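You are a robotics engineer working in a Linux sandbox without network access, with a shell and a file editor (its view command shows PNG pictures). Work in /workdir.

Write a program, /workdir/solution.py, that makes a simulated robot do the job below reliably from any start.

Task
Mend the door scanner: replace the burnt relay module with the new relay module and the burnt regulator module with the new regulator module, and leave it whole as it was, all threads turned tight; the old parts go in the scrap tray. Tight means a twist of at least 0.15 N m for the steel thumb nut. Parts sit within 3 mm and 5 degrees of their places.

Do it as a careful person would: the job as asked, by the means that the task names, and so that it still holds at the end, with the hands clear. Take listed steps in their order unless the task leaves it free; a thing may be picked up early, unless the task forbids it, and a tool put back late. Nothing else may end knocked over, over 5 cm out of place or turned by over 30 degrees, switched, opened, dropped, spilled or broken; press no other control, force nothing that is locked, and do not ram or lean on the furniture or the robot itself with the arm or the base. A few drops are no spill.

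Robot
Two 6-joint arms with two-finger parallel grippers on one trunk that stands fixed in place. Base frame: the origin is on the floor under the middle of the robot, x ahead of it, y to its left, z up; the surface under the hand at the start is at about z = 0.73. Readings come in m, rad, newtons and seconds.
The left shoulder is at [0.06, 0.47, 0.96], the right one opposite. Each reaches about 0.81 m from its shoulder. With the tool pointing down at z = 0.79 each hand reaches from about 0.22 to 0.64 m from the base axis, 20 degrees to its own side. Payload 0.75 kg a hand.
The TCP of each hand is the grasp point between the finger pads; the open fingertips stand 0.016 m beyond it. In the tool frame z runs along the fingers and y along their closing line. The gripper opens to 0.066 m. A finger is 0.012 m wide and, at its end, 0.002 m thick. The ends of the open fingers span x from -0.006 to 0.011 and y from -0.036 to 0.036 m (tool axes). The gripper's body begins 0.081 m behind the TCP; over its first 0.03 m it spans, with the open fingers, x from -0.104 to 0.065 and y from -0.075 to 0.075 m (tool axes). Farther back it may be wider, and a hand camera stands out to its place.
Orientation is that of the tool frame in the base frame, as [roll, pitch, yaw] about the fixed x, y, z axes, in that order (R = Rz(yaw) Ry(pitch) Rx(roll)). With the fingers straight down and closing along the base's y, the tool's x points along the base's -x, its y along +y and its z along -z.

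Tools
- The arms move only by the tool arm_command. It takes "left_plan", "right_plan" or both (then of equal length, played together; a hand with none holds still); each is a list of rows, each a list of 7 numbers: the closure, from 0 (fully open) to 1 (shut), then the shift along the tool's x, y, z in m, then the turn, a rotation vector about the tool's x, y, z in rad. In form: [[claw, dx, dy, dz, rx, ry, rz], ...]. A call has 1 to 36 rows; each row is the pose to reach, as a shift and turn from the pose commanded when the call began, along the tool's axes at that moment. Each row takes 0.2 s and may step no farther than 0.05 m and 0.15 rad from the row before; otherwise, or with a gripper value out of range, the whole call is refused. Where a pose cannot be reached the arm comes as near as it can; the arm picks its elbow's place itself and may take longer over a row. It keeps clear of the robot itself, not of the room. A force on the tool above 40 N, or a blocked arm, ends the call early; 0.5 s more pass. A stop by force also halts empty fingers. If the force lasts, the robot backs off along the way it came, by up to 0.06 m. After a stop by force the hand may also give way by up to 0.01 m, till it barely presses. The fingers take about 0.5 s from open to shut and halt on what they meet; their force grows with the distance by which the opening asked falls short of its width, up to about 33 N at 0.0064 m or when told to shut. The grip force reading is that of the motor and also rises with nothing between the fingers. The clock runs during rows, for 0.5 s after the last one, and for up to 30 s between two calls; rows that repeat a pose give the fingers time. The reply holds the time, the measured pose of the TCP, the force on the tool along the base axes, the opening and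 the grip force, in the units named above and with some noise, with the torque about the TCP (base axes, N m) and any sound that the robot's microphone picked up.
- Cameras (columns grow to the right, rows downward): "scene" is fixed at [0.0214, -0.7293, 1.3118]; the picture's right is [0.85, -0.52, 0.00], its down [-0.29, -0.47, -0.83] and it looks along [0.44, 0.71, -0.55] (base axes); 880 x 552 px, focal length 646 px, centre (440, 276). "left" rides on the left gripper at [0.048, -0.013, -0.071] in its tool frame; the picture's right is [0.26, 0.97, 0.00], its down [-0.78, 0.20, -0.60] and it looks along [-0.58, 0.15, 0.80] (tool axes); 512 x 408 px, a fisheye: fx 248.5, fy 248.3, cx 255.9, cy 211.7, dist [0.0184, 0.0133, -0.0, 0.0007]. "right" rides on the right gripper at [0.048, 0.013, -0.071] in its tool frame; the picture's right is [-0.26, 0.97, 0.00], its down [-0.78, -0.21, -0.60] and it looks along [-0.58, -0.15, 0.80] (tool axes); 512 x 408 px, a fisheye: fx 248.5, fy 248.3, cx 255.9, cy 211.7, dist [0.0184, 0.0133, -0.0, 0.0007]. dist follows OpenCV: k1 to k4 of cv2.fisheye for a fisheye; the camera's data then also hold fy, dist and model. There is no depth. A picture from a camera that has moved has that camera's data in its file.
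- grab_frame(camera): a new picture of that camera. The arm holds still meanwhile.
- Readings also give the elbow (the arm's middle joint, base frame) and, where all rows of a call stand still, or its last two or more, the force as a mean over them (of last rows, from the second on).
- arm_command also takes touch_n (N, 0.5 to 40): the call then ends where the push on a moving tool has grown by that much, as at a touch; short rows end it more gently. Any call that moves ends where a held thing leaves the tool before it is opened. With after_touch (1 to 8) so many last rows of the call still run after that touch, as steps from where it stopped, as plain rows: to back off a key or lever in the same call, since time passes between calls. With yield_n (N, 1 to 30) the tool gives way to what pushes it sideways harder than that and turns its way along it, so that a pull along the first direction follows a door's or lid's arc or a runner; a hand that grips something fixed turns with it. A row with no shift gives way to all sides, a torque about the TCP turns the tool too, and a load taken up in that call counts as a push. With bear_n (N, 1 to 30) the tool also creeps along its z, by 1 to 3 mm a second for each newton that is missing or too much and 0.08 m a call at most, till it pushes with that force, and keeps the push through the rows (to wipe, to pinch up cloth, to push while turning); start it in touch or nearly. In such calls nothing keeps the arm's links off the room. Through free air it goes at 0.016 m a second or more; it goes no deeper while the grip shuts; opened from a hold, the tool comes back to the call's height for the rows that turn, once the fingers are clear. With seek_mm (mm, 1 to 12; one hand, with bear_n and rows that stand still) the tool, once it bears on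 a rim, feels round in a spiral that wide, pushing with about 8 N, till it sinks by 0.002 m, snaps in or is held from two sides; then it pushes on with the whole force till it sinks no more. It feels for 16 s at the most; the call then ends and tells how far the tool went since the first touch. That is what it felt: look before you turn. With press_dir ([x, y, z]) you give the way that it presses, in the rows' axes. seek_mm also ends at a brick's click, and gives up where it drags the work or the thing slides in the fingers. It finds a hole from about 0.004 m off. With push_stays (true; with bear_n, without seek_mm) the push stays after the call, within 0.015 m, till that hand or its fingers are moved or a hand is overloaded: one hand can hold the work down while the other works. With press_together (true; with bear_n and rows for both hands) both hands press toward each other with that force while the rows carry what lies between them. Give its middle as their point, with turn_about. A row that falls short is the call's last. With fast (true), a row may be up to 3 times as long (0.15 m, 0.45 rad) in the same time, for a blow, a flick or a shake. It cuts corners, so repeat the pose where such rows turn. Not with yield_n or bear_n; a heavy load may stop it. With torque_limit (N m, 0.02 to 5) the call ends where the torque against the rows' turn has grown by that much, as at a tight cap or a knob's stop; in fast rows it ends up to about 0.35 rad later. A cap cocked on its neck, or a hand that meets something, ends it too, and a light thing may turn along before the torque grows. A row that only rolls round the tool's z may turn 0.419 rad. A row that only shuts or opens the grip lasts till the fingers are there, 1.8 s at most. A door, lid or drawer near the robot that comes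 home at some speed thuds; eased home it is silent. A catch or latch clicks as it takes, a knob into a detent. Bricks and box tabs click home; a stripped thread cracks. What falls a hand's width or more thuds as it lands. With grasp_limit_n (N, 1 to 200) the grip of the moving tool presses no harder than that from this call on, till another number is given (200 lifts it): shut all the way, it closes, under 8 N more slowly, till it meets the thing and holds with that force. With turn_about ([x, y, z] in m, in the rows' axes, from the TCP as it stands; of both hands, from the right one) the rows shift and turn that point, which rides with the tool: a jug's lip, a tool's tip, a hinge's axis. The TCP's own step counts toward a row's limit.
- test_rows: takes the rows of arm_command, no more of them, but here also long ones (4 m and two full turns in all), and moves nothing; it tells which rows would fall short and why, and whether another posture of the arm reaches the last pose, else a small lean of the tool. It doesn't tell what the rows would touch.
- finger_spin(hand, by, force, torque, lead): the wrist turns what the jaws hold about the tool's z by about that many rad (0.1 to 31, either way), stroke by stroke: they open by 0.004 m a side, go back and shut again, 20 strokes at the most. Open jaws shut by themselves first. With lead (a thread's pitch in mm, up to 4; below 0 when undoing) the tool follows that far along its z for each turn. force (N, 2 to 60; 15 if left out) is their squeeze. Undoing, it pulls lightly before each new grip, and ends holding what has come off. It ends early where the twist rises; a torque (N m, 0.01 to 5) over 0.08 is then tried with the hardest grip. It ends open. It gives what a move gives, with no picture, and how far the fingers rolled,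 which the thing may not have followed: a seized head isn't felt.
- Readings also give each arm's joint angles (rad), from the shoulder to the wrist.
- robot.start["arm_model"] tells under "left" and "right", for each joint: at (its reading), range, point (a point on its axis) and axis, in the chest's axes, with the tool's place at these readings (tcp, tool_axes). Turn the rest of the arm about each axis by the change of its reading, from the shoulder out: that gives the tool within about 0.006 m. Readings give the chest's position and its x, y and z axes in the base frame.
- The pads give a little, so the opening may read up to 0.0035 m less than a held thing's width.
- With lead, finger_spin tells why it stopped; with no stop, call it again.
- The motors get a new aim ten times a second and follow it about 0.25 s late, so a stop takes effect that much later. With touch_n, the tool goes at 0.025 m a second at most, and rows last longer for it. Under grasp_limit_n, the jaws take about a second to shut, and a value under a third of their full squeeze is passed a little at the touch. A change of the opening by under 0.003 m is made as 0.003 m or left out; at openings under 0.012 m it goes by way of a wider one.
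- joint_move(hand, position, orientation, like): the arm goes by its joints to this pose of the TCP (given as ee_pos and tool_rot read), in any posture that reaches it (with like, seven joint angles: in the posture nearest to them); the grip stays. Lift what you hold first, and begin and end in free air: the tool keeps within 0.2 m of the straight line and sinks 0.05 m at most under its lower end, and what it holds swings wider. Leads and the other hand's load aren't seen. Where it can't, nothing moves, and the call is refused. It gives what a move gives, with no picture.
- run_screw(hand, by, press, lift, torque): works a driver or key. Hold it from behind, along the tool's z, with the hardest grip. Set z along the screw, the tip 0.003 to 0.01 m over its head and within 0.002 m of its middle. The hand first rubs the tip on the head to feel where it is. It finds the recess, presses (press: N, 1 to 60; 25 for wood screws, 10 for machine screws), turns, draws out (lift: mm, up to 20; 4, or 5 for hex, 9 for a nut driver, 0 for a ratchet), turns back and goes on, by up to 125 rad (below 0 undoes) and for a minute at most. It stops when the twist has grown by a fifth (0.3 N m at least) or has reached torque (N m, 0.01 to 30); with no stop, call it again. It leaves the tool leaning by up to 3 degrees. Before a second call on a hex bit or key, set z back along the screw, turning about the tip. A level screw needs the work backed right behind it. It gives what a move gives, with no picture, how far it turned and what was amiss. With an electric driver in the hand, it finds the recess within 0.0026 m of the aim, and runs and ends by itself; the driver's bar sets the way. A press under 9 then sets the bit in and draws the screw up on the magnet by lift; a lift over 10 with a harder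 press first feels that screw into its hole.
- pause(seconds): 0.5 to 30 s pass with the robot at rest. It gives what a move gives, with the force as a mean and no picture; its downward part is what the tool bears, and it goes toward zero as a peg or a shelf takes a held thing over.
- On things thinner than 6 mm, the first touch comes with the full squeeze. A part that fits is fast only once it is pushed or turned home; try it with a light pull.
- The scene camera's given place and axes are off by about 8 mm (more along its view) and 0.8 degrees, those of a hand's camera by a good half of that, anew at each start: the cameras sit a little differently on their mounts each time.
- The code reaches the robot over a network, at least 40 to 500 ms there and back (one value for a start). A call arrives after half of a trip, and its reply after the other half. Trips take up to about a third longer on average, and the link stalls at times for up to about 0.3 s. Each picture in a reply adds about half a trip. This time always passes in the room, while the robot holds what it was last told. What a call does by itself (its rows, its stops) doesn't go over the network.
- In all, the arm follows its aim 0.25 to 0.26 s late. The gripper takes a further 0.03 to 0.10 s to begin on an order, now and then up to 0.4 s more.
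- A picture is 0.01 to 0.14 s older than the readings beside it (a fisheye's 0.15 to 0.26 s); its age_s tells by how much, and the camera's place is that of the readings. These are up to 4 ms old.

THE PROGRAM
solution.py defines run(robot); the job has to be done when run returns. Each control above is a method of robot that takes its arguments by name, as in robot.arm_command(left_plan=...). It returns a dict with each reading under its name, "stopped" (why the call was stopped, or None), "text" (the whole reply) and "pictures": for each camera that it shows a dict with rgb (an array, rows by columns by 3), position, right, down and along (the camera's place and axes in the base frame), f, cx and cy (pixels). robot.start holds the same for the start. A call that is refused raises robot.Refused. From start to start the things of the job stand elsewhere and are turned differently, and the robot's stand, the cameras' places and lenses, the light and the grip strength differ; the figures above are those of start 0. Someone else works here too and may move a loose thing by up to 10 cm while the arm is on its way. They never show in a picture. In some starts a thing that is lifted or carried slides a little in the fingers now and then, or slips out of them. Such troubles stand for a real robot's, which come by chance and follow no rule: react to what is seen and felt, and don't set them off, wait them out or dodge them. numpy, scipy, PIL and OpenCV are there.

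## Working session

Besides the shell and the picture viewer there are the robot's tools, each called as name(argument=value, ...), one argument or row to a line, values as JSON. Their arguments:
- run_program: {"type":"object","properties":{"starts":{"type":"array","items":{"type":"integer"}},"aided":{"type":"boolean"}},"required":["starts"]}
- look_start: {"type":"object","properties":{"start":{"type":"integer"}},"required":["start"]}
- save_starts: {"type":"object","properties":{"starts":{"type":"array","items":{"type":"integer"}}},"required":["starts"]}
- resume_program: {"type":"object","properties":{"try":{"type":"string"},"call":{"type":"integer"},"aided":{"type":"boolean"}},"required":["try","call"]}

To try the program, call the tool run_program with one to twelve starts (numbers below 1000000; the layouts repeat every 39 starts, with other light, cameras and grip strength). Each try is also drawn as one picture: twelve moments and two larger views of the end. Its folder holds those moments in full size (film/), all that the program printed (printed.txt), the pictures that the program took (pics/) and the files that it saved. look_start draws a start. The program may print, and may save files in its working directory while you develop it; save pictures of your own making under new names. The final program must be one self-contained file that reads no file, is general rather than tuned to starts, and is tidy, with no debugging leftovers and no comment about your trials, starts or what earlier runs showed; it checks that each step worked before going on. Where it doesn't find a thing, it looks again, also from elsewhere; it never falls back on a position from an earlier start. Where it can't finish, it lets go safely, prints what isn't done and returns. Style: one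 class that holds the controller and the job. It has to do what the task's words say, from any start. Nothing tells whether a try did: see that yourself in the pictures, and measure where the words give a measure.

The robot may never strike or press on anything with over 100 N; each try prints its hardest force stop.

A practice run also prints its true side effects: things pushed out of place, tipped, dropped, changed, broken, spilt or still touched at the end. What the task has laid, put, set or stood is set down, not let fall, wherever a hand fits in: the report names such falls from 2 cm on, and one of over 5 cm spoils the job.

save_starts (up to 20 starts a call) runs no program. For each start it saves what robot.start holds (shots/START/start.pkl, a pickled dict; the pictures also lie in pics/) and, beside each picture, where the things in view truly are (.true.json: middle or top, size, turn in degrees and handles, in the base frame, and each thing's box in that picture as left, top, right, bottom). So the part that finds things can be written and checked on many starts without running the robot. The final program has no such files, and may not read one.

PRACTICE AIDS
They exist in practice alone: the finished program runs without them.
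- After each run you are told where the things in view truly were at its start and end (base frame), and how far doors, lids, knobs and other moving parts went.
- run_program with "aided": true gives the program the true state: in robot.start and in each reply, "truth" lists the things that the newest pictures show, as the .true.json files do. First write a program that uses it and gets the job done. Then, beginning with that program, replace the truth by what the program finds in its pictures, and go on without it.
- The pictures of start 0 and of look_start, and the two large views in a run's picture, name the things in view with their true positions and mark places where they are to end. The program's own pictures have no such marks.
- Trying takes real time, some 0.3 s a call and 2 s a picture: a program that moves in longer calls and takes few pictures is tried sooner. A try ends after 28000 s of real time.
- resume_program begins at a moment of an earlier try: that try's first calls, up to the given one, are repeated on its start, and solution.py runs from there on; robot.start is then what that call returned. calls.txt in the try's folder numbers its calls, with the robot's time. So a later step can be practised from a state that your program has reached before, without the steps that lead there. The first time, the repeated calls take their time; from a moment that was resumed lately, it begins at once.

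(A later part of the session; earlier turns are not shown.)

```bash
cd /workdir && sed -n 1,310p src/4_job.py
```

```text
    # Finding things

    def hand_near(self, place):
        return min(self.hands, key=lambda hand: np.linalg.norm(place[:2] - hand.arm.points[1, :2]))

    def look_over(self, hand, place, height, roll):
        """Look from this height over a place on the board, or from as near to it as the hand gets."""
        shoulder = hand.arm.points[1]
        way = np.r_[max(place[0], 0.27), place[1], shoulder[2]] - shoulder
        reach = np.sqrt(0.575 ** 2 - (BOARD_TOP + height - WRIST[2] - shoulder[2]) ** 2)
        point = standing(shoulder + unit(way) * np.clip(np.linalg.norm(way), 0.25, reach), 0, BOARD_TOP + height)[:3, 3]
        self.make_way_for(hand)
        hand.opening = OPEN
        self.travel(hand, self.upright(hand, point, roll))
        view = self.look(hand)
        self.see_fingers(view)
        return view

    def find(self, view, thing):
        """Look for a thing round about under a view."""
        score, pose = (self.guesses(view, thing, view.pose[:3, 3], 0.2, RESTS[:3], 5) or [(0, None)])[0]
        if score < LIKELY:
            return False
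        if thing.mouth:
            return self.inspect(thing, pose)
        if thing.lost:
            ray = pose[:3, 3] - view.pose[:3, 3]
            self.attach(thing, None, standing(pose[:3, 3] + ray * (BOARD_TOP - pose[2, 3]) / ray[2], yaw_of(pose)), 0.015 * FLAT)
        seen = self.see(view, thing, guess=pose @ inverse(self.pose(thing))) > 0
        thing.lost &= not seen
        return seen

    def inspect(self, thing, pose):
        """Look closely from two sides at where a part seems to lie, and settle whether and how it does."""
        low, high = bounds(self.bodies(thing, pose))
        place, height = (low + high) / 2, high[2] - BOARD_TOP + 0.03 + 0.25 * np.linalg.norm(high - low)
        views = [self.look_over(self.hand_near(place), place, height, roll) for roll in (-1.2, 1.2)]
        before, trials = self.beliefs(), []
        for view, other in (views, views[::-1]):
            for _, guess in self.guesses(view, thing, place, 0.015, RESTS, 8)[:4]:
                self.attach(thing, None, guess, ANYHOW)
                scores = [self.see(view, thing, 0.2, np.eye(4)), self.see(other, thing, 0.2)]
                scores += [resemblance(each, self.bodies(thing), self.others(thing)) for each in views]
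                trials.append((np.mean(scores) - 10 * self.misfit(thing, self.pose(thing)), self.beliefs()))
                self.believe(*before)
        score, beliefs = max(trials, key=first_of, default=(0, None))
        if score < LIKELY:
            return False
        self.believe(*beliefs)
        thing.lost = False
        self.see_home(thing)
        return True

    def see_home(self, thing):
        """Note if a part has come to lie where it belongs: a burnt module in the tray, a nut on its own stud."""
        on_scanner = inverse(self.pose(self.scanner) @ thing.seat) @ self.pose(thing)
        in_tray = inverse(self.pose(self.tray)) @ self.pose(thing)
        if thing.name.startswith("burnt") and np.all(np.abs(bounds([(thing.solids, in_tray)])) < (0.053, 0.078, 0.045)):
            self.attach(thing, self.tray, in_tray)
        elif thing.name.endswith("nut") and tilt_of(on_scanner) < 0.2 and np.all(np.abs(on_scanner[:3, 3]) < (0.003, 0.003, 0.009)):
            self.attach(thing, self.scanner, raised(thing.seat, THREAD))

    def seek(self, things):
        """Look for those of these things that are lost, first where they last were and then all over the board."""
        sweep = [(x, side * y) for x, y in ((0.38, 0.16), (0.36, 0.34), (0.5, 0.2), (0.28, 0.1)) for side in (1, -1)]
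        looks = [*product(self.traces, (0, 2, -2)), *((np.array(place), roll) for roll in (0, 2) for place in sweep)]
        while lost := [thing for thing in things if thing.lost]:
            if not looks:
                raise RuntimeError(f"can't find the {' or the '.join(thing.name for thing in lost)}")
            place, roll = looks.pop(0)
            view = self.look_over(self.hand_near(place), place, 0.17, roll)
            for thing in lost:
                self.find(view, thing)
        self.traces = []

    def survey(self):
        """Find the scanner and the tray, and choose a work place that both arms reach."""
        for hand in self.hands:
            self.see_fingers(self.look(hand))
            self.rest(hand)
        self.seek([self.scanner, self.tray])
        near = self.hand_near(self.pose(self.scanner)[:3, 3])
        for hand in (near, self.other_hand(near)):
            self.calibrate(hand)
        self.board = self.pose(self.scanner)
        self.fixtures = [(solids, self.board @ pose) for solids, pose in SURROUNDINGS]
        self.work_place = standing((max(WORK_X, self.board[0, 3] + BOARD[0, 0] + 0.03), 0))

    def calibrate(self, hand):
        """Learn an arm's errors by looking at the scanner from three sides."""
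        seen = 0
        for height, roll in ((0.15, 0), (0.13, 1.5), (0.13, -1.5), (0.17, 0.7), (0.17, -0.7)):
            view = self.look_over(hand, self.pose(self.scanner)[:3, 3], height, roll)
            seen += (seen and self.see(view, self.scanner) > 0) or self.find(view, self.scanner)
            if seen == 3:
                return
        if not seen:
            raise RuntimeError(f"the {hand.name} camera doesn't make out the scanner")

    def confirm(self, view, thing):
        """Make sure that a thing is where it should be, allowing for a small shift."""
        carrier = thing.parent or thing
        for shift, least in ((0.001, SURE), (0.006, 0.5)):
            self.loosen(carrier, shift * FLAT)
            if self.see(view, carrier, least):
                return
        self.lose(carrier)
        raise RuntimeError(f"the {carrier.name} isn't where it was")

    def patrol(self):
        """Look whether the loose parts still lie where they did."""
        for hand in self.hands:
            things = [thing for thing in self.loose() if self.hand_near(self.pose(thing)[:3, 3]) is hand]
            if things:
                self.rest(hand)
                view = self.look(hand)
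            for thing in things:
                if 0 != self.match(view, thing, self.pose(thing), 0.002 * FLAT + 0.002)[0] < 0.35:
                    self.lose(thing)

    def scanner_is_down(self, hand):
        score, pose = self.match(self.look(hand), self.scanner, self.pose(self.scanner), [0.003, 0.003, 0.003, 0.05, 0.05, 0.04])
        return score > SURE and apply(pose, [(0, -0.066, 0), (0, 0.066, 0)])[:, 2].max() < BOARD_TOP + 0.005

    # Planning

    def way_of_scanner(self):
        """Boxes round the scanner on its way from where it is to the work place."""
        way = difference(self.work_place, self.pose(self.scanner))
        return [bounds(self.bodies(self.scanner, moved(self.pose(self.scanner), share * way[:3], share * way[3:])))
                for share in np.linspace(0, 1, 6)]

    def hand_for(self, nut):
        return self.hand_near(apply(self.work_place, nut.seat[:3, 3]))

    def spaces(self, solids, yaw, hands, taken):
        """Poses all over the board for solids, the cheapest first, with their cost, which grows as room gets short."""
        grid = np.array(list(product(*(np.arange(first, last, 0.005) for first, last in BOARD.T), [0])))
        places = apply(self.board, grid)
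        low, high = bounds([(solids, standing((0, 0), yaw, 0))])
        box = places + low, places + high
        room = [gap_between(box, other) - 0.025 - 0.35 * max(high[2], other[1][2] - BOARD_TOP) for other in taken]
        reach = np.min([np.linalg.norm((places - hand.arm.points[1])[:, :2], axis=1) for hand in hands], 0)
        room += [0.565 - reach, reach - 0.26, *((grid + low)[:, :2] - BOARD[0]).T, *(BOARD[1] - (grid + high)[:, :2]).T]
        if high[2] > 0.045:
            room.append(gap_between(box, apply(self.work_place, [(-0.04, -0.27, 0), (0.04, 0.27, 0)])))
        room = np.min(room, 0)
        costs = np.linalg.norm(places - self.work_place[:3, 3], axis=1) - 2 * np.minimum(room, 0.01) - 50 * np.minimum(room, 0)
        costs[room < -0.02] = np.inf
        while costs.min() < np.inf:
            best = costs.argmin()
            yield costs[best], standing(places[best], yaw)
            costs[np.linalg.norm(places - places[best], axis=1) < 0.05] = np.inf

    def free_places(self, thing):
        """Costs and poses of other places on the board for a part; a nut leaves the best ones to the larger parts."""
        taken = [self.box(each) for each in [*self.loose(), self.tray] if each is not thing] + self.way_of_scanner()
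        hands, yaws = self.hands, np.pi * (np.arange(-3, 5) / 4 if thing.solids[0, 5] < 0.04 else np.arange(2))
        if thing.name.endswith("nut"):
            for each in (self.things[name] for name in STACK if self.things[name].parent is self.scanner):
                taken += [bounds([(each.solids, pose)]) for _, pose in islice(self.spaces(each.solids, 0, hands, taken), 1)]
            hands = [self.hand_for(thing)]
        return [(cost + 0.05 * abs(yaw) + 0.5 * (np.linalg.norm(difference(pose, self.pose(thing))[:3]) < 0.03), pose)
                for yaw in yaws for cost, pose in self.spaces(thing.solids, yaw, hands, taken)]

    def plan(self, thing, goals, hands, grasps):
        """The best way to take a thing for one of these goals, each with its cost, or None if there is none.

        Where the hand would come down before the thing does, the goal is tipped: the thing is righted as far as may be.
        After setbacks the costs are shuffled a little, so that the same way isn't tried again and again.
        """
        for hand in self.hands:
            self.rest(hand)
        here, others, options = self.pose(thing), self.others(thing) + self.fixtures, []
        shuffle = 0.2 * max(self.setbacks - 1, 0) * np.random.default_rng(self.setbacks).random(len(grasps))
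        for number, (cost, _, grasp) in enumerate(grasps):
            cost, lean, tilt = cost + shuffle[number], np.pi - tilt_of(here @ grasp), tipping(grasp)
            if lean < 1 and goals:
                ends = np.array([goal for _, goal in goals]) @ (lying(thing.solids, tilt) if tilt.any() else np.eye(4))
                for hand in hands:
                    costs = cost + lean + 3 * np.linalg.norm(tilt) + strain(hand.arm, here @ grasp) + strain(hand.arm, ends @ grasp)
                    options += [(each + price, number, hand, end) for each, (price, _), end in zip(costs, goals, ends) if each < np.inf]

        @cache
        def fitted(number):
            _, width, grasp = grasps[number]
            for opening in np.minimum(width + np.array([0.02, 0.01]), OPEN):
                back = crowding(here @ grasp, (opening + 0.005, width + 0.004), others + self.bodies(thing))
                if back < 0.006:
                    return SimpleNamespace(grasp=backed(grasp, back), width=width, opening=opening)

        @cache
        def at_hand(number, side):
            return fitted(number) and self.reaches(self.hands[side], here @ fitted(number).grasp)

        fit_options = (each for each in sorted(options, key=first_of) if at_hand(each[1], each[2] is self.hands[1]))
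        for _, number, hand, goal in islice(fit_options, 1500):
            poses = [goal @ fitted(number).grasp]
            if tilt_of(goal) > 0.6:
                poses.append(moved(poses[0], 0.01 * UP, np.pi * UP))
            if all(crowding(pose, [fitted(number).width + 0.02], others) < 0.002 and self.reaches(hand, pose) for pose in poses):
                return SimpleNamespace(hand=hand, goal=goal, **vars(fitted(number)))
        return None

    # Handling

    def pick(self, thing, plan):
        hand = plan.hand
        hand.opening = plan.opening
        self.travel(hand, backed(self.pose(thing) @ plan.grasp, 0.05))
        self.confirm(self.look(hand), thing)
        self.go(hand, backed(self.pose(thing) @ plan.grasp, 0.025))
        self.confirm(self.look(hand), thing)
        self.settle(hand, backed(self.pose(thing) @ plan.grasp, 0.003), near=0.001)
        self.settle(hand, self.pose(thing) @ plan.grasp)
        self.grip(hand, 0)
        if not -0.005 < hand.width - plan.width < 0.003:
            self.lose(thing.parent or thing)
            raise RuntimeError(f"the fingers missed the {thing.name}")

    def take(self, hand, thing, grasp, goal):
        """Note that a hand holds a thing, and where it can set it down if anything goes wrong."""
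        hand.refuge = goal if thing.parent else self.pose(thing)
        self.attach(thing, hand, inverse(grasp), IN_HAND, np.zeros(3))

    def fetch(self, thing, plan):
        self.make_way_for(plan.hand)
        self.pick(thing, plan)
        self.take(plan.hand, thing, plan.grasp, plan.goal)

    def see_held(self, view, thing):
        """Measure how a thing sits in the fingers, allowing for it having slid."""
        for slide in (0.3, 4):
            self.loosen(thing, slide * IN_HAND * [1, 0.2, 1, 0.2, 1, 0.2], np.zeros(3))
            if self.see(view, thing):
                return

    def release(self, hand, thing, parent, local):
        self.attach(thing, parent, local, (0.002 if parent is None else 0.0004) * FLAT)
        self.follow(hand, [hand.angles] * 2, free=False)
        self.grip(hand, hand.width + 0.018)
        self.go(hand, backed(self.pose(hand), 0.03), pace=0.01)

    def set_down(self, hand, thing, place):
        """Carry a held thing to a place, lower it till it stands and let go; if it is tilted, look how it comes to lie."""
        self.travel(hand, place @ inverse(thing.local))
        self.see_held(self.look(hand), thing)
        self.settle(hand, raised(place, 0.002) @ inverse(thing.local), near=0.0015)
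        self.sink(hand, self.pose(thing)[2, 3] - place[2, 3] + 0.0005)
        pose = self.pose(thing)
        if tilt_of(place) < 0.002:
            self.release(hand, thing, None, standing(pose[:3, 3], yaw_of(pose), place[2, 3]))
            self.confirm(self.look(hand), thing)
            self.see_home(thing)
        else:
            self.release(hand, thing, None, pose)
            self.lose(thing)
            self.seek([thing])

    def move(self, thing, plan):
        self.fetch(thing, plan)
        self.set_down(plan.hand, thing, plan.goal)

    def put_aside(self, thing):
        """Move a part to a free place or, if no hand gets at it, move what lies next to it."""
        gaps = [(gap_between(self.box(thing), self.box(each)), each) for each in self.loose() if each is not thing]
        for each in [thing] + [each for gap, each in sorted(gaps, key=first_of) if gap < 0.06]:
            plan = self.plan(each, self.free_places(each), self.hands, grasps_of(each.pinches, np.pi))
            if plan:
                return self.move(each, plan)
        raise RuntimeError(f"no hand gets at the {thing.name}")

    def plan_or_shift(self, thing, goals, hands, grasps):
        """Plan how to take a loose part for one of these poses, first moving it or its neighbours if that is needed."""
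        for _ in range(3):
            plan = self.plan(thing, [(0, goal) for goal in goals], hands, grasps)
            if plan:
                return plan
            self.put_aside(thing)
            self.tidy()
        raise RuntimeError(f"no hand can bring the {thing.name} to its place")

    def untidy(self, thing):
        """Whether a part that is still needed lies askew, against another or in the scanner's way."""
        gaps = [gap_between(self.box(thing), self.box(each)) for each in [*self.loose(), self.tray] if each is not thing]
        gaps += [gap_between(self.box(thing), box) - 0.018 for box in self.way_of_scanner()[1:]]
        return not thing.name.startswith("burnt") and (tilt_of(self.pose(thing)) > 0.17 or min(gaps) < 0)

    def tidy(self):
        """Find all lost things, and put the untidy ones aside from the top down."""
        for _ in range(6):
            self.seek(self.things.values())
            things = [thing for thing in self.loose() if self.untidy(thing)]
            if not things:
                return
            self.put_aside(max(things, key=lambda thing: self.box(thing)[1][2]))

    def review(self, hand, thing, shift=0.0005):
        """Measure where a held thing and the scanner are now, and return the thing's pose on the scanner."""
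        view = self.look(hand)
        self.see_held(view, thing)
        self.loosen(self.scanner, shift * FLAT)
        self.see(view, self.scanner)
        return inverse(self.pose(self.scanner)) @ self.pose(thing)

    def line_up(self, hand, thing, mouth):
        """Bring a held thing just over a pose on the scanner; one that hides the scanner stops short of it for a look."""
        for short in (0.06, 0) if hand.width > 0.04 else (0,):
            self.travel(hand, self.pose(self.scanner) @ frame((-short, 0, 0.02)) @ mouth @ inverse(thing.local))
            self.review(hand, thing, 0.001)
```

```bash
cd /workdir && sed -n 310,600p src/4_job.py
```

```text
            self.review(hand, thing, 0.001)
        self.go(hand, self.pose(self.scanner) @ raised(mouth, 0.008) @ inverse(thing.local))
        self.review(hand, thing, 0.001)

    def hover(self, hand, thing, goal):
        """Hold a thing where a turn of the shoulder alone would lower it to a goal."""
        slant = forward(hand.arm, hand.angles)[1][:3, 1]
        self.settle(hand, moved(goal, 0.002 * slant / slant[2]) @ inverse(thing.local), near=0.0005, point=thing.local[:3, 3])

    def slip_on(self, hand, thing, seat):
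        """Feel a held thing onto the studs, lifting it between tries."""
        mouth = raised(seat, thing.mouth)
        ends = np.array([(0, -1, 0), (0, 1, 0)]) * 0.8 * thing.solids[0, 5]
        self.line_up(hand, thing, mouth)
        for aside in spiral(12, 0.0007):
            goal = moved(self.pose(self.scanner) @ mouth, aside)
            self.hover(hand, thing, goal)
            self.sink(hand, self.pose(thing)[2, 3] - goal[2, 3] + 0.0045)
            if apply(self.review(hand, thing), ends)[:, 2].max() < mouth[2, 3] - 0.002:
                return
        raise RuntimeError(f"the {thing.name} doesn't go on")

    def wiggle_in(self, hand, thing):
        """Rub a held module lightly over its sockets till it sinks into them."""
        mouth = raised(thing.seat, thing.mouth)
        self.line_up(hand, thing, mouth)
        for _ in range(4):
            goal = self.pose(self.scanner) @ mouth
            self.hover(hand, thing, goal)
            self.sink(hand, 0.005)
            for aside in spiral(9, 0.001):
                self.go(hand, moved(goal, aside - 0.003 * UP) @ inverse(thing.local), free=False, lift=-6)
                if self.pose(thing)[2, 3] < goal[2, 3] - 0.003:
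                    break
            if self.review(hand, thing, 0.001)[2, 3] < mouth[2, 3] - 0.002:
                return
        raise RuntimeError(f"the {thing.name} doesn't go in")

    # The steps of the job

    def carry_scanner(self, place):
        if np.linalg.norm(difference(place, self.pose(self.scanner)) * [1, 1, 1, 0, 0, 0.1]) > 0.006:
            plan = self.plan(self.scanner, [(0, place)], self.hands, grasps_of(self.scanner.pinches, LEAN))
            if plan is None:
                raise RuntimeError("the scanner is out of reach")
            self.move(self.scanner, plan)

    def bring_scanner(self):
        if self.home is None:
            self.home = self.pose(self.scanner)
        self.carry_scanner(self.work_place)

    def return_scanner(self):
        self.carry_scanner(self.home)

    def on_nut(self, hand, nut, roll, rise=0.0):
        return self.upright(hand, apply(self.pose(nut), nut.pinches[0].pose[:3, 3] + (rise - DEPTH) * UP), roll)

    def grip_nut(self, hand, nut, roll, squeeze):
        """Take a new hold of a nut on its stud, with the wrist at this roll."""
        if hand.opening == 0:
            self.grip(hand, 0.036)
        self.go(hand, self.on_nut(hand, nut, roll))
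        self.confirm(self.look(hand), nut)
        self.settle(hand, self.on_nut(hand, nut, roll), near=0.0008)
        self.grip(hand, 0, squeeze)
        if not -0.004 < hand.width - nut.pinches[0].width < 0.001:
            self.lose(nut)
            raise RuntimeError(f"the fingers missed the {nut.name}")

    def turn_nut(self, hand, nut, roll, **options):
        """Roll the wrist to this angle with the nut, following its thread."""
        start = hand.angles[5]
        reply = self.go(hand, self.on_nut(hand, nut, roll, (start - roll) * PITCH / (2 * np.pi)), free=False, **options)
        height = nut.local[2, 3] + (start - hand.angles[5]) * PITCH / (2 * np.pi)
        nut.local = raised(nut.seat, np.clip(height - nut.seat[2, 3], 0, THREAD))
        return reply

    def come_to_nut(self, hand, nut, roll):
        self.make_way_for(hand)
        hand.opening = 0.04
        self.travel(hand, self.on_nut(hand, nut, roll, 0.03))
        self.confirm(self.look(hand), nut)
        self.settle(hand, self.on_nut(hand, nut, roll, 0.014), near=0.0015)

    def take_off_nut(self, nut):
        if nut.parent is None:
            return
        hand, places = self.hand_for(nut), self.free_places(nut)
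        if not places:
            raise RuntimeError(f"no room on the board for the {nut.name}")
        place = self.upright(hand, min(places, key=first_of)[1][:3, 3], 0) @ frame(axes=DOWN)
        self.come_to_nut(hand, nut, ROLL)
        self.grip_nut(hand, nut, ROLL, FIRM)
        self.turn_nut(hand, nut, ROLL - 0.8, sweep=0.06)
        self.turn_nut(hand, nut, -ROLL)
        while nut.local[2, 3] < nut.seat[2, 3] + THREAD - 0.1 * PITCH:
            self.grip_nut(hand, nut, ROLL, LIGHT)
            self.turn_nut(hand, nut, -ROLL)
        self.grip_nut(hand, nut, ROLL, FIRM)
        self.turn_nut(hand, nut, 0)
        on_stud, gripped = nut.local, self.pose(hand)
        self.take(hand, nut, backed(nut.pinches[0].pose, -DEPTH), place)
        self.go(hand, raised(gripped, 0.02), pace=0.004, free=False)
        if not self.scanner_is_down(hand):
            self.go(hand, gripped, pace=0.004, free=False)
            self.attach(nut, self.scanner, raised(on_stud, -PITCH))
            raise RuntimeError(f"the {nut.name} is still on its thread")
        self.set_down(hand, nut, place)

    def take_off(self, thing):
        while thing.parent is not None:
            self.put_aside(thing)

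    def leaning(self, hand, point):
        """A grasp across the scanner that leans to the hand's own side and so leaves room for the other hand."""
        return frame(point, turn(hand.side * np.pi / 2 * UP) @ turn((0, LEAN, 0)) @ DOWN)

    def hold_down(self, hand, y):
        """Press the back plate on the board with the fingertips, on both sides of its circuit board."""
        touch = self.leaning(hand, (0, y, 0.0083))
        self.make_way_for(hand)
        hand.opening = 0.057
        self.travel(hand, raised(self.pose(self.scanner) @ touch, 0.04))
        self.confirm(self.look(hand), self.scanner)
        self.settle(hand, raised(self.pose(self.scanner) @ touch, 0.004), near=0.001)
        for force in (0, 8, 16):
            self.go(hand, raised(self.pose(self.scanner) @ touch, -0.002), pace=0.003, free=False, lift=-force)

    def pull(self, hand, thing, goal):
        """Draw a module out of its sockets while the other hand holds the scanner down."""
        holder, top = self.other_hand(hand), thing.pinches[0]
        self.hold_down(holder, thing.seat[1, 3] + 0.058 * holder.side)
        grasp = self.leaning(hand, top.pose[:3, 3] - 0.0027 * UP)
        self.pick(thing, SimpleNamespace(hand=hand, grasp=grasp, width=top.width, opening=top.width + 0.02))
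        gripped = self.pose(hand)
        self.sounds = ""
        for force in range(0, 16, 2):
            self.go(hand, raised(gripped, 0.004), free=False, lift=force)
            if "pop" in self.sounds or self.pose(hand)[2, 3] > gripped[2, 3] + 0.006:
                break
        self.take(hand, thing, grasp, goal)
        self.go(hand, raised(gripped, 0.025), pace=0.008, free=False)
        if not self.scanner_is_down(hand):
            self.go(hand, gripped, pace=0.005, free=False)
            self.attach(thing, self.scanner, thing.seat)
            raise RuntimeError(f"the {thing.name} doesn't come out")

    def scrap(self, thing, offset):
        hand = self.hand_near(self.pose(self.tray)[:3, 3])
        if thing.parent is not self.tray:
            self.confirm(self.look_over(hand, self.pose(self.tray)[:3, 3], 0.13, 0), self.tray)
        places = [self.pose(self.tray) @ standing((0, offset), yaw, 0.004) for yaw in np.arange(4) * np.pi / 2]
        if thing.parent is self.scanner:
            self.pull(hand, thing, places[0])
            self.set_down(hand, thing, places[0])
            self.make_way_for(hand)
        elif thing.parent is None:
            self.move(thing, self.plan_or_shift(thing, places, self.hands, grasps_of(thing.pinches, np.pi)))
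        if thing.parent is not self.tray:
            raise RuntimeError(f"the {thing.name} isn't in the tray")

    def fetch_for_seat(self, thing):
        plan = self.plan_or_shift(thing, [self.pose(self.scanner) @ thing.seat], self.hands, grasps_of(thing.pinches[:1], LEAN))
        self.fetch(thing, plan)
        return plan.hand

    def plug_in(self, thing):
        hand = self.fetch_for_seat(thing)
        self.sounds = ""
        self.wiggle_in(hand, thing)
        goal = self.pose(self.scanner) @ thing.seat @ inverse(thing.local)
        for force in range(8, 30, 4):
            snapped = "snap" in self.sounds
            self.go(hand, raised(goal, -0.001), free=False, lift=-force)
            if snapped:
                break
        self.go(hand, goal, free=False)
        if "snap" not in self.sounds:
            raise RuntimeError(f"the {thing.name} didn't snap in")
        self.release(hand, thing, self.scanner, thing.seat)

    def put_on(self, thing):
        hand = self.fetch_for_seat(thing)
        self.slip_on(hand, thing, thing.seat)
        self.go(hand, raised(self.pose(self.scanner) @ thing.seat, -0.001) @ inverse(thing.local), pace=0.005, free=False)
        if self.review(hand, thing)[2, 3] > thing.seat[2, 3] + 0.003:
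            raise RuntimeError(f"the {thing.name} sticks on the studs")
        self.release(hand, thing, self.scanner, thing.seat)

    def start_nut(self, hand, nut):
        """Bring a nut from the board, feel it onto its stud and give it its first turn."""
        self.attach(nut, None, standing(self.pose(nut)[:3, 3], 0, self.pose(nut)[2, 3]), 0.001 * (FLAT + np.eye(6)[2]))
        stud = (self.pose(self.scanner) @ nut.seat)[:3, 3]
        goals = [frame(stud, turn(yaw * UP)) for yaw in (0, 2, 4)]
        self.fetch(nut, self.plan_or_shift(nut, goals, [hand], grasps_of(nut.pinches, 0)))
        self.slip_on(hand, nut, inverse(self.pose(self.scanner)) @ frame(stud, (self.upright(hand, stud, -ROLL) @ nut.local)[:3, :3]))
        self.attach(nut, self.scanner, raised(nut.seat, THREAD))
        self.go(hand, self.on_nut(hand, nut, -ROLL, -0.001), free=False)
        self.turn_nut(hand, nut, ROLL, lift=-2)

    def screw_on(self, nut):
        hand = self.hand_for(nut)
        if nut.parent is None:
            self.start_nut(hand, nut)
        else:
            self.come_to_nut(hand, nut, -ROLL)
        while nut.local[2, 3] > nut.seat[2, 3] + 1.1 * PITCH:
            self.grip_nut(hand, nut, -ROLL, LIGHT)
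            self.turn_nut(hand, nut, ROLL)
        self.tighten(hand, nut)
        self.grip(hand, 0.04)
        self.go(hand, raised(self.pose(hand), 0.03))

    def tighten(self, hand, nut):
        """Turn a nut slowly till it bears, and on in small steps till the twist is well over tight, friction apart."""
        for _ in range(4):
            self.grip_nut(hand, nut, -ROLL, FIRM)
            if self.turn_nut(hand, nut, ROLL, sweep=0.12, torque_limit=0.12)["stopped"]:
                break
        self.grip_nut(hand, nut, -1, FIRM)
        self.turn_nut(hand, nut, hand.angles[5], lift=-3)
        twists = []
        for _ in range(24):
            self.send(hand, [hand.command @ frame(axes=turn(0.025 * UP))] * 2)
            twists.append(hand.torque[2])
            if sum(twists[-3:]) / 3 > 2 * TIGHT:
                return
        if np.mean(twists[-6:]) < 1.4 * TIGHT:
            raise RuntimeError(f"the {nut.name} doesn't get tight")

    def steps(self):
        things = self.things
        nuts = [things["left nut"], things["right nut"]]
        yield "find the scanner and the tray", self.survey
        yield "bring the scanner within reach", self.bring_scanner
        for hand in self.hands:
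            yield f"calibrate the {hand.name} arm", self.calibrate, hand
        for nut in nuts:
            yield f"take off the {nut.name}", self.take_off_nut, nut
        for name in STACK:
            yield f"take off the {name}", self.take_off, things[name]
        for name, offset in (("relay", 0.033), ("regulator", -0.033)):
            yield f"put the burnt {name} in the tray", self.scrap, things[f"burnt {name}"], offset
            yield f"plug in the new {name}", self.plug_in, things[f"new {name}"]
        for name in reversed(STACK):
            yield f"put the {name} back", self.put_on, things[name]
        for nut in nuts:
            yield f"screw the {nut.name} tight", self.screw_on, nut
        yield "put the scanner back in its place", self.return_scanner

    def free_hands(self):
        """Set down what the hands hold and take them out of the way."""
        for hand in sorted((each for each in self.hands if not each.resting), key=lambda each: each.opening):
            thing, refuge, hand.refuge = self.held(hand), hand.refuge, None
            if thing and hand.width > EMPTY and refuge is not None:
                self.set_down(hand, thing, refuge)
            elif thing:
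                self.lose(thing)
            self.grip(hand, hand.opening or hand.width + 0.018)
            self.go(hand, backed(self.pose(hand), 0.02), pace=0.01)
        for hand in self.hands:
            self.rest(hand)
            self.reset_command(hand)

    def attempt(self, step, *arguments):
        """Do a step, with all things in order first; after trouble, free the hands and begin it again."""
        for self.setbacks in range(8):
            try:
                if self.setbacks:
                    self.free_hands()
                if self.work_place is not None and step != self.free_hands:
                    self.patrol()
                    self.tidy()
                step(*arguments)
                return True
            except (RuntimeError, self.robot.Refused) as trouble:
                print(f"Trouble: {trouble}")
        return False

    def mend(self):
        steps = list(self.steps())
        while steps and self.attempt(*steps[0][1:]):
            steps.pop(0)
        self.attempt(self.free_hands)
        print("Not done: " + "; ".join(step[0] for step in steps) if steps else "The scanner is mended.")


def run(robot):
    Mender(robot).mend()
```

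```bash
cd /workdir && cat tools/devrun.py && cat tools/tr.py tools/tq.py && ls runs/035_start28 && grep -n "STEP\|Trouble\|TROUBLE" runs/035_start28/trace.txt | head -60
```

```text
"""dev wrapper: logs everything, allows resume"""
import numpy as np, pickle, time, traceback, copy, sys
import mend
from mend import *
np.set_printoptions(precision=1,suppress=True,linewidth=200)
class Rec:
    def __init__(s,robot,n0=0):
        s._r=robot; s.start=robot.start; s.Refused=robot.Refused; s.n=n0; s.log={n0:('start',{},s._strip(robot.start))}; s.t=robot.start.get('time_s',0); s.truth=robot.start.get('truth'); s.last=robot.start
    def _strip(s,r):
        d=dict(r); d['pictures']={c:{k:v for k,v in p.items() if k!='rgb'} for c,p in r.get('pictures',{}).items()}; d.pop('text',None); return d
    def __getattr__(s,name):
        f=getattr(s._r,name)
        if name=='test_rows':
            def t(**k):
                r=f(**k); s.n+=1; s.log[s.n]=(name,k,s._strip(r))
                if 'short' in r['text']: print(f'   #{s.n} TEST',r['text'][:110])
                return r
            return t
        def g(**k):
            r=f(**k); s.n+=1; s.log[s.n]=(name,k,s._strip(r)); s.t=r.get('time_s',s.t)
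            if name=='grab_frame' and r.get('truth') is not None: s.truth=r['truth']
            if r.get('heard'): print(f'   #{s.n} HEARD',r['heard'])
            if r.get('stopped'): print(f'   #{s.n} STOPPED',r['stopped'])
            return r
        return g
TRUE={'scanner':'scanner back plate','cover':'scanner cover','new relay':'new relay module','new regulator':'new regulator module','burnt relay':'burnt relay module','burnt regulator':'burnt regulator module','left nut':'steel thumb nut','right nut':'steel thumb nut','scrap tray':'scrap tray','clamp':'clamp','coil board':'coil'}
def P(T): return f"({T[0,3]*1e3:.1f},{T[1,3]*1e3:.1f},{(T[2,3]-BOARD_TOP)*1e3:.1f}|{np.degrees(yaw_of(T)):.1f},t{np.degrees(tilt_of(T)):.0f})"
RES=[]
def _res(*a,f=mend.resemblance):
    r=f(*a); RES.append(r); del RES[:-4]; return r
mend.resemblance=_res
class Dev(Mender):
    depth=0
    def say(s,*a): print(f"#{s.robot.n} "+'  '*s.depth+' '.join(str(x) for x in a))
    def state(s): return pickle.dumps({k:v for k,v in s.__dict__.items() if k not in('robot','snaps','steps_log','depth','last_share','shares')})
    def look(s,hand):
        s.snaps[s.robot.n+1]=s.state()
        return super().look(hand)
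    def tr(s,thing):
        if not s.robot.truth: return ''
        c=apply(s.pose(thing),np.mean(bounds([(thing.solids,np.eye(4))]),0))
        ts=[t for t in s.robot.truth if TRUE[thing.name] in t['name'] and 'centre' in t]
        if not ts: return 'T-'
        t=min(ts,key=lambda t:np.linalg.norm(np.array(t['centre'])-c))
        dy=(np.degrees(yaw_of(s.pose(thing)))-t['yaw']-90+180)%360-180
        return f"err{(c-np.array(t['centre']))*1e3} dyaw {dy:.1f} tilt {t['tilt']}"
    def learn(s,view,item,model,least,guess=None):
        before=s.pose(item); rel=inverse(view.pose)@before
        f=mend.fit; got=[]
        def spy(*a): r=f(*a); got.append(r); return r
        mend.fit=spy
        try: ok=super().learn(view,item,model,least,guess)
        finally: mend.fit=f
        m,sh,_=got[0]; d=difference(m@before,before)
        if s.trials is not None and not hasattr(item,'arm'): s.trials.append(f"{sh or 0:.2f}")
        elif not(ok and hasattr(item,'arm')): s.say(f"see {view.hand.name[0]} {item.name}: {'ok' if ok else 'NO'} {sh if sh is None else round(sh,2)} d{d[:3]*1e3}{np.degrees(d[3:])} {P(s.pose(item))}", s.tr(item) if not hasattr(item,'arm') else '')
        return ok
    def match(s,view,thing,pose,spread):
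        r=super().match(view,thing,pose,spread)
        if not s.quiet: s.say(f"match {thing.name} {r[0]:.2f} {P(r[1])}",s.tr(thing))
        return r
    quiet=False
    def guesses(s,view,thing,*a):
        s.quiet=True; t=time.process_time()
        try: r=super().guesses(view,thing,*a)
        finally: s.quiet=False
        s.say(f"guesses {thing.name} {time.process_time()-t:.1f}s",*[f"{a:.2f}{P(b)}" for a,b in r[:4]]); return r
    def inspect(s,thing,pose):
        s.say('inspect',thing.name,P(pose)); s.depth+=1; s.trials=[]
        try: r=super().inspect(thing,pose)
        finally: s.depth-=1; s.trials=None
        s.say('inspected',thing.name,r,P(s.pose(thing)),getattr(thing.parent,'name',None),s.tr(thing)); return r
    trials=None
    def misfit(s,thing,pose):
        r=super().misfit(thing,pose)
        if s.trials and not s.quiet:
            s.say('trial',*s.trials[-2:],*[f"r{x:.2f}" for x in RES[-2:]],f"misfit {r*1e3:.1f}",P(pose))
        return r
    def plan(s,thing,goals,hands,grasps):
        t=time.process_time(); r=super().plan(thing,goals,hands,grasps)
        s.say(f"plan {thing.name} {len(goals)} goals {time.process_time()-t:.1f}s",r and f"{r.hand.name} w{r.width*1e3:.0f} o{r.opening*1e3:.0f} grasp{r.grasp[:3,3]*1e3} at{P(s.pose(thing)@r.grasp)} goal{P(r.goal)} hand{P(r.goal@r.grasp)}"); return r
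    def settle(s,hand,goal,near=0.0007,point=np.zeros(3)):
        n=s.robot.n; super().settle(hand,goal,near,point); d=difference(goal@frame(point),s.pose(hand)@frame(point))
        s.say(f"settle {hand.name[0]} {s.robot.n-n} calls miss{d[:3]*1e3}{np.degrees(d[3:])}")
    def grip(s,hand,opening,*a,**k):
        super().grip(hand,opening,*a,**k); s.say(f"grip {hand.name[0]} {opening*1e3:.0f} {a} -> {hand.width*1e3:.1f}")
    def attempt(s,step,*a):
        s.steps_log.append((s.robot.n,step.__name__,s.state()))
        s.say(f"===== STEP {len(s.steps_log)-1} {step.__name__} {[getattr(x,'name',x) for x in a]} t={s.robot.t:.0f}")
        return super().attempt(step,*a)
def traced(name):
    def f(s,*a,**k):
        s.say(name,*[round(x,3) if isinstance(x,float) else np.round(x*1e3) if isinstance(x,np.ndarray) and x.ndim==1 else P(x) if isinstance(x,np.ndarray) and x.shape==(4,4) else getattr(x,'name','' if isinstance(x,SimpleNamespace) else x) for x in a],k or '')
        s.depth+=1
        try: return getattr(Mender,name)(s,*a,**k)
        finally: s.depth-=1
    return f
for n in 'pick set_down slip_on wiggle_in hold_down pull tighten free_hands put_aside look_over release lose'.split():
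    if hasattr(Mender,n): setattr(Dev,n,traced(n))
def make_run(resume=None,step=0,stop=None,cls=Dev):
    def run(robot):
        t0=time.process_time(); out=sys.stdout; sys.stdout=open('trace.txt','w')
        if resume:
            log=pickle.load(open(f'/workdir/runs/{resume}/steps.pkl','rb')); n0,_,st=log[step]
            M=cls.__new__(cls); M.__dict__.update(pickle.loads(st)); M.robot=Rec(robot,n0); M.steps_log=log[:step]
            for t in M.things.values(): t.__dict__.update(PARTS[t.name])
        else:
            M=cls.__new__(cls); M.steps_log=[]; M.snaps={}; M.__init__(Rec(robot))
        M.snaps={}; M.troubles=[]
        def pr(*a): print(*a); M.troubles.append(f'#{M.robot.n} '+' '.join(map(str,a))[:150])
        mend.print=pr
        allsteps=list(Mender.steps(M)); M.steps=lambda: allsteps[step:stop]
        st=M.state; M.state=lambda: pickle.dumps({k:v for k,v in M.__dict__.items() if k not in('robot','snaps','steps_log','depth','steps','state','troubles')})
        try: M.mend()
        except Exception: M.troubles.append(traceback.format_exc()[-700:])
        sys.stdout.flush(); sys.stdout=out; print('SUMMARY',*M.troubles,sep='\n'); print('END calls',M.robot.n,'time',M.robot.t,'cpu',time.process_time()-t0)
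        pickle.dump(M.robot.log,open('log.pkl','wb')); pickle.dump(M.snaps,open('snaps.pkl','wb')); pickle.dump(M.steps_log,open('steps.pkl','wb'))
    return run
import sys,re,glob
a,b=int(sys.argv[2]),int(sys.argv[3]); n=0
skip=sys.argv[4:] 
for l in open(glob.glob(f'/workdir/runs/{sys.argv[1]}*')[0]+'/trace.txt'):
    m=re.match(r'\s*#(\d+)',l)
    if m: n=int(m[1])
    if a<=n<=b and not any(k in l for k in skip): print(re.sub(r'  +',' ',l.rstrip())[:190])
import sys,glob,pickle,re,numpy as np
out=[]
for pat in sys.argv[1:]:
  for d in sorted(glob.glob(f'/workdir/runs/{pat}*')):
    try: L=pickle.load(open(d+'/log.pkl','rb'))
    except Exception: continue
    short=[(n,v[:70]) for n in L for k,v in L[n][2].items() if 'out of reach' in k]
    res=[]
    stops=[n for n in sorted(L) if 'torque_limit' in L[n][1] and L[n][2].get('stopped')]
    for n in stops:
        h='left' if 'left_plan' in L[n][1] else 'right'
        m=n+1; closed=0; tz=[]
        while m in L:
            name,k,r=L[m]
            if name=='arm_command' and h+'_plan' in k:
                c=k[h+'_plan'][-1][0]
                if c>0.99 and m>n+2: closed=1; tz.append(r[h+'_wrist_torque'][2])
                elif closed: break
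            m+=1
        res.append(f"{h[0]} stop {L[n][2][h+'_wrist_torque'][2]:.2f} n{len(tz)} max {max(tz,default=0):.2f}")
    print(d.split('/')[-1],res,short[:3],len(short))
calls.txt
film
film.png
log.pkl
pics
printed.txt
snaps.pkl
solution.py
steps.pkl
trace.txt
1:#0 ===== STEP 0 survey [] t=0
24:#26 ===== STEP 1 bring_scanner [] t=44
84:#84 ===== STEP 2 calibrate ['left'] t=156
94:#96 ===== STEP 3 calibrate ['right'] t=176
104:#107 ===== STEP 4 take_off_nut ['left nut'] t=194
147:#187 ===== STEP 5 take_off_nut ['right nut'] t=343
191:#267 ===== STEP 6 take_off ['cover'] t=490
210:#292 ===== STEP 7 take_off ['coil board'] t=521
243:Trouble: the coil board has slipped out of the fingers
286:#343 ===== STEP 8 take_off ['clamp'] t=613
324:#380 ===== STEP 9 scrap ['burnt relay', 0.033] t=679
352:#419 ===== STEP 10 plug_in ['new relay'] t=733
395:#470 ===== STEP 11 scrap ['burnt regulator', -0.033] t=811
422:#510 ===== STEP 12 plug_in ['new regulator'] t=867
447:#539 ===== STEP 13 put_on ['clamp'] t=899
496:#636 ===== STEP 14 put_on ['coil board'] t=1005
510:Trouble: the coil board has slipped out of the fingers
2544:Trouble: something is in the way of the right hand
2548:Trouble: something is in the way of the right hand
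4224:Trouble: the cover has slipped out of the fingers
4323:Trouble: no hand gets at the coil board
4403:Trouble: no hand gets at the coil board
4486:Trouble: no hand gets at the coil board
4569:Trouble: no hand gets at the coil board
4570:#8855 ===== STEP 15 f [] t=3348
```

```bash
cd /workdir && python3 tools/tq.py 035
```

```text
035_start0 ['l stop -0.10 n7 max 0.34', 'r stop -0.17 n26 max 0.29', 'r stop -0.08 n5 max 0.32'] [] 0
035_start24 ['l stop -0.07 n10 max 0.31', 'r stop -0.17 n26 max 0.26', 'r stop -0.05 n7 max 0.36'] [] 0
035_start25 ['l stop -0.07 n9 max 0.32', 'r stop -0.13 n24 max 0.34'] [] 0
035_start28 [] [] 0
035_start31 ['l stop -0.18 n26 max 0.33', 'r stop -0.19 n26 max 0.33', 'r stop -0.09 n6 max 0.36'] [] 0
035_start7 ['l stop -0.21 n22 max 0.35', 'r stop -0.11 n14 max 0.38'] [] 0
```

```bash
cd /workdir && python3 tools/tr.py 035_start28 636 1000 TEST trial | head -120; cat tools/jl.py
```

```text
#636 ===== STEP 14 put_on ['coil board'] t=1005
#637 match coil board 0.00 (495.4,101.2,0.5|-0.6,t0) err[-0.5 -1.8 0.6] dyaw -0.6 tilt 0
#637 match left nut 0.71 (272.6,74.8,0.0|-65.3,t0) err[-0.9 1.9 0. ] dyaw 64.7 tilt 0
#641 match cover 0.00 (495.2,-120.1,-0.3|-0.5,t1) err[-4.6 -2.1 -0.2] dyaw -0.5 tilt 0
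#641 match right nut 0.81 (375.4,-169.7,-0.1|44.3,t0) err[-4.2 -0.2 0. ] dyaw 172.3 tilt 0
#643 plan coil board 1 goals 0.0s left w14 o34 grasp[-0. -0.2 11.5] at(495.5,101.1,12.0|-101.2,t175) goal(370.2,-1.7,39.0|0.1,t0) hand(370.2,-1.8,50.5|-89.9,t175)
#643 pick coil board
#646 see l coil board: ok 0.87 d[ 0. -0.3 0. ][0. 0. 0.] (495.5,101.0,0.6|-0.6,t0) err[-0.5 -2. 0.7] dyaw -0.6 tilt 0
#648 see l coil board: ok 0.91 d[-0. 0.3 -0.1][-0. 0.1 -0. ] (495.4,101.2,0.5|-0.6,t1) err[-0.5 -1.8 0.6] dyaw -0.6 tilt 0
#649 settle l 1 calls miss[-0.6 -0.9 -0.2][ 0. -0.1 -0. ]
#650 settle l 1 calls miss[-0.6 -0.3 -0.4][ 0. 0. -0.]
#651 grip l 0 () -> 12.8
#651 slip_on left coil board (0.0,0.0,-702.0|0.0,t0)
 #653 STOPPED stopped in row 8 (left hand): the held thing left the tool; the commanded pose is now the measured one
Trouble: the coil board has slipped out of the fingers
#653 free_hands
#653 lose coil board
#654 grip l 18 () -> 18.0
#660 match left nut 0.76 (272.4,74.9,-0.1|-65.3,t0) err[-0.9 1.9 0. ] dyaw 64.7 tilt 0
#661 match cover 0.00 (495.2,-120.1,-0.3|-0.5,t1) err[-4.6 -2.1 -0.2] dyaw -0.5 tilt 0
#661 match right nut 0.81 (375.3,-169.8,-0.0|44.3,t0) err[-4.2 -0.2 0. ] dyaw 172.3 tilt 0
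#661 look_over right [371. -2. 843.] 0.17 0
#664 guesses coil board 2.7s 0.89(420.0,6.8,12.8|-5.3,t175) 0.68(418.0,7.0,-2.1|-0.2,t2) 0.57(403.0,-4.4,31.1|-4.0,t10) 0.52(389.0,14.2,65.9|-1.0,t18)
#664 inspect coil board (420.0,6.8,12.8|-5.3,t175)
#664 look_over left [419. 7. 747.] 0.083 -1.2
#669 look_over left [419. 7. 747.] 0.083 1.2
#671 guesses coil board 5.2s 0.87(419.3,7.4,13.4|-4.2,t176) 0.70(422.9,18.3,24.9|37.7,t150) 0.63(418.1,7.5,-2.5|0.0,t4) 0.55(419.8,3.3,-2.7|6.6,t21)
#671 guesses coil board 5.0s 0.83(418.7,7.2,13.5|9.9,t177) 0.66(416.3,5.8,14.1|20.0,t136) 0.61(417.9,7.2,-2.5|0.0,t3) 0.55(417.1,5.9,12.3|2.3,t37)
#671 inspected coil board True (419.0,7.4,13.5|0.5,t176) None err[-2.5 -0.6 -1.6] dyaw -0.5 tilt 177
#671 put_aside coil board
#820 plan coil board 42 goals 5.0s None
#822 plan cover 40 goals 0.0s right w58 o66 grasp[ 0. 0. 39.] at(495.5,-120.1,38.7|-75.6,t179) goal(501.4,-205.2,0.0|0.0,t0) hand(501.4,-205.2,39.0|0.0,t180)
#822 pick cover
#825 see r cover: ok 0.99 d[ 0.5 -0.2 0. ][ 0. -0.2 0. ] (495.6,-120.2,-0.3|-0.5,t0) err[-4.2 -2.2 -0.2] dyaw -0.5 tilt 0
#827 see r cover: ok 0.99 d[-0.1 -0. 0.3][ 0. -0.1 0. ] (495.5,-120.3,-0.2|-0.5,t0) err[-4.3 -2.3 -0.2] dyaw -0.5 tilt 0
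#829 settle r 2 calls miss[-0.5 0.1 -0.3][ 0.2 -0.1 0.2]
#830 settle r 1 calls miss[-0. 0.6 0.5][ 0.3 -0.1 0. ]
#831 grip r 0 () -> 57.2
#831 set_down right cover (501.4,-205.2,0.0|0.0,t0)
#834 see r cover: ok 0.92 d[0.1 0.9 1.1][ 0.1 -0.2 0.1] (503.2,-204.7,14.4|-0.2,t0) err[-4.9 -2.8 0.4] dyaw -1.2 tilt 1
#835 settle r 1 calls miss[ 1.1 0.2 -0.9][-0. -0.2 -0.1]
#836 release right cover None (499.4,-205.7,0.0|0.2,t0)
#838 grip r 75 () -> 66.0
#840 see r cover: ok 0.98 d[0.8 0.2 0.3][-0. -0. -0.1] (500.1,-205.6,0.0|0.1,t0) err[-4.9 -2.6 0. ] dyaw -0.9 tilt 0
#840 put_aside coil board
#1000 plan coil board 40 goals 5.4s None
import sys,pickle,glob,numpy as np
np.set_printoptions(precision=3,suppress=True,linewidth=220)
L=pickle.load(open(glob.glob(f'/workdir/runs/{sys.argv[1]}*')[0]+'/log.pkl','rb'))
for n in range(int(sys.argv[2]),int(sys.argv[3])+1):
    name,k,r=L[n]
    if name!='arm_command': print(n,name,k); continue
    h='left' if 'left_plan' in k else 'right'; p=k[h+'_plan']
    print(n,h[0],len(p),np.array(p[-1]),{a:b for a,b in k.items() if 'plan' not in a and a!='fast'},'ee',np.array(r[h+'_ee_pos']),'q',np.array(r[h+'_joint angles'])[[0,1,3,4,5,6]],'F',r[h+'_wrist_force'],'Tz',r[h+'_wrist_torque'][2],'w',r[h+'_width'],(r['stopped'] or '')[:30])
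```

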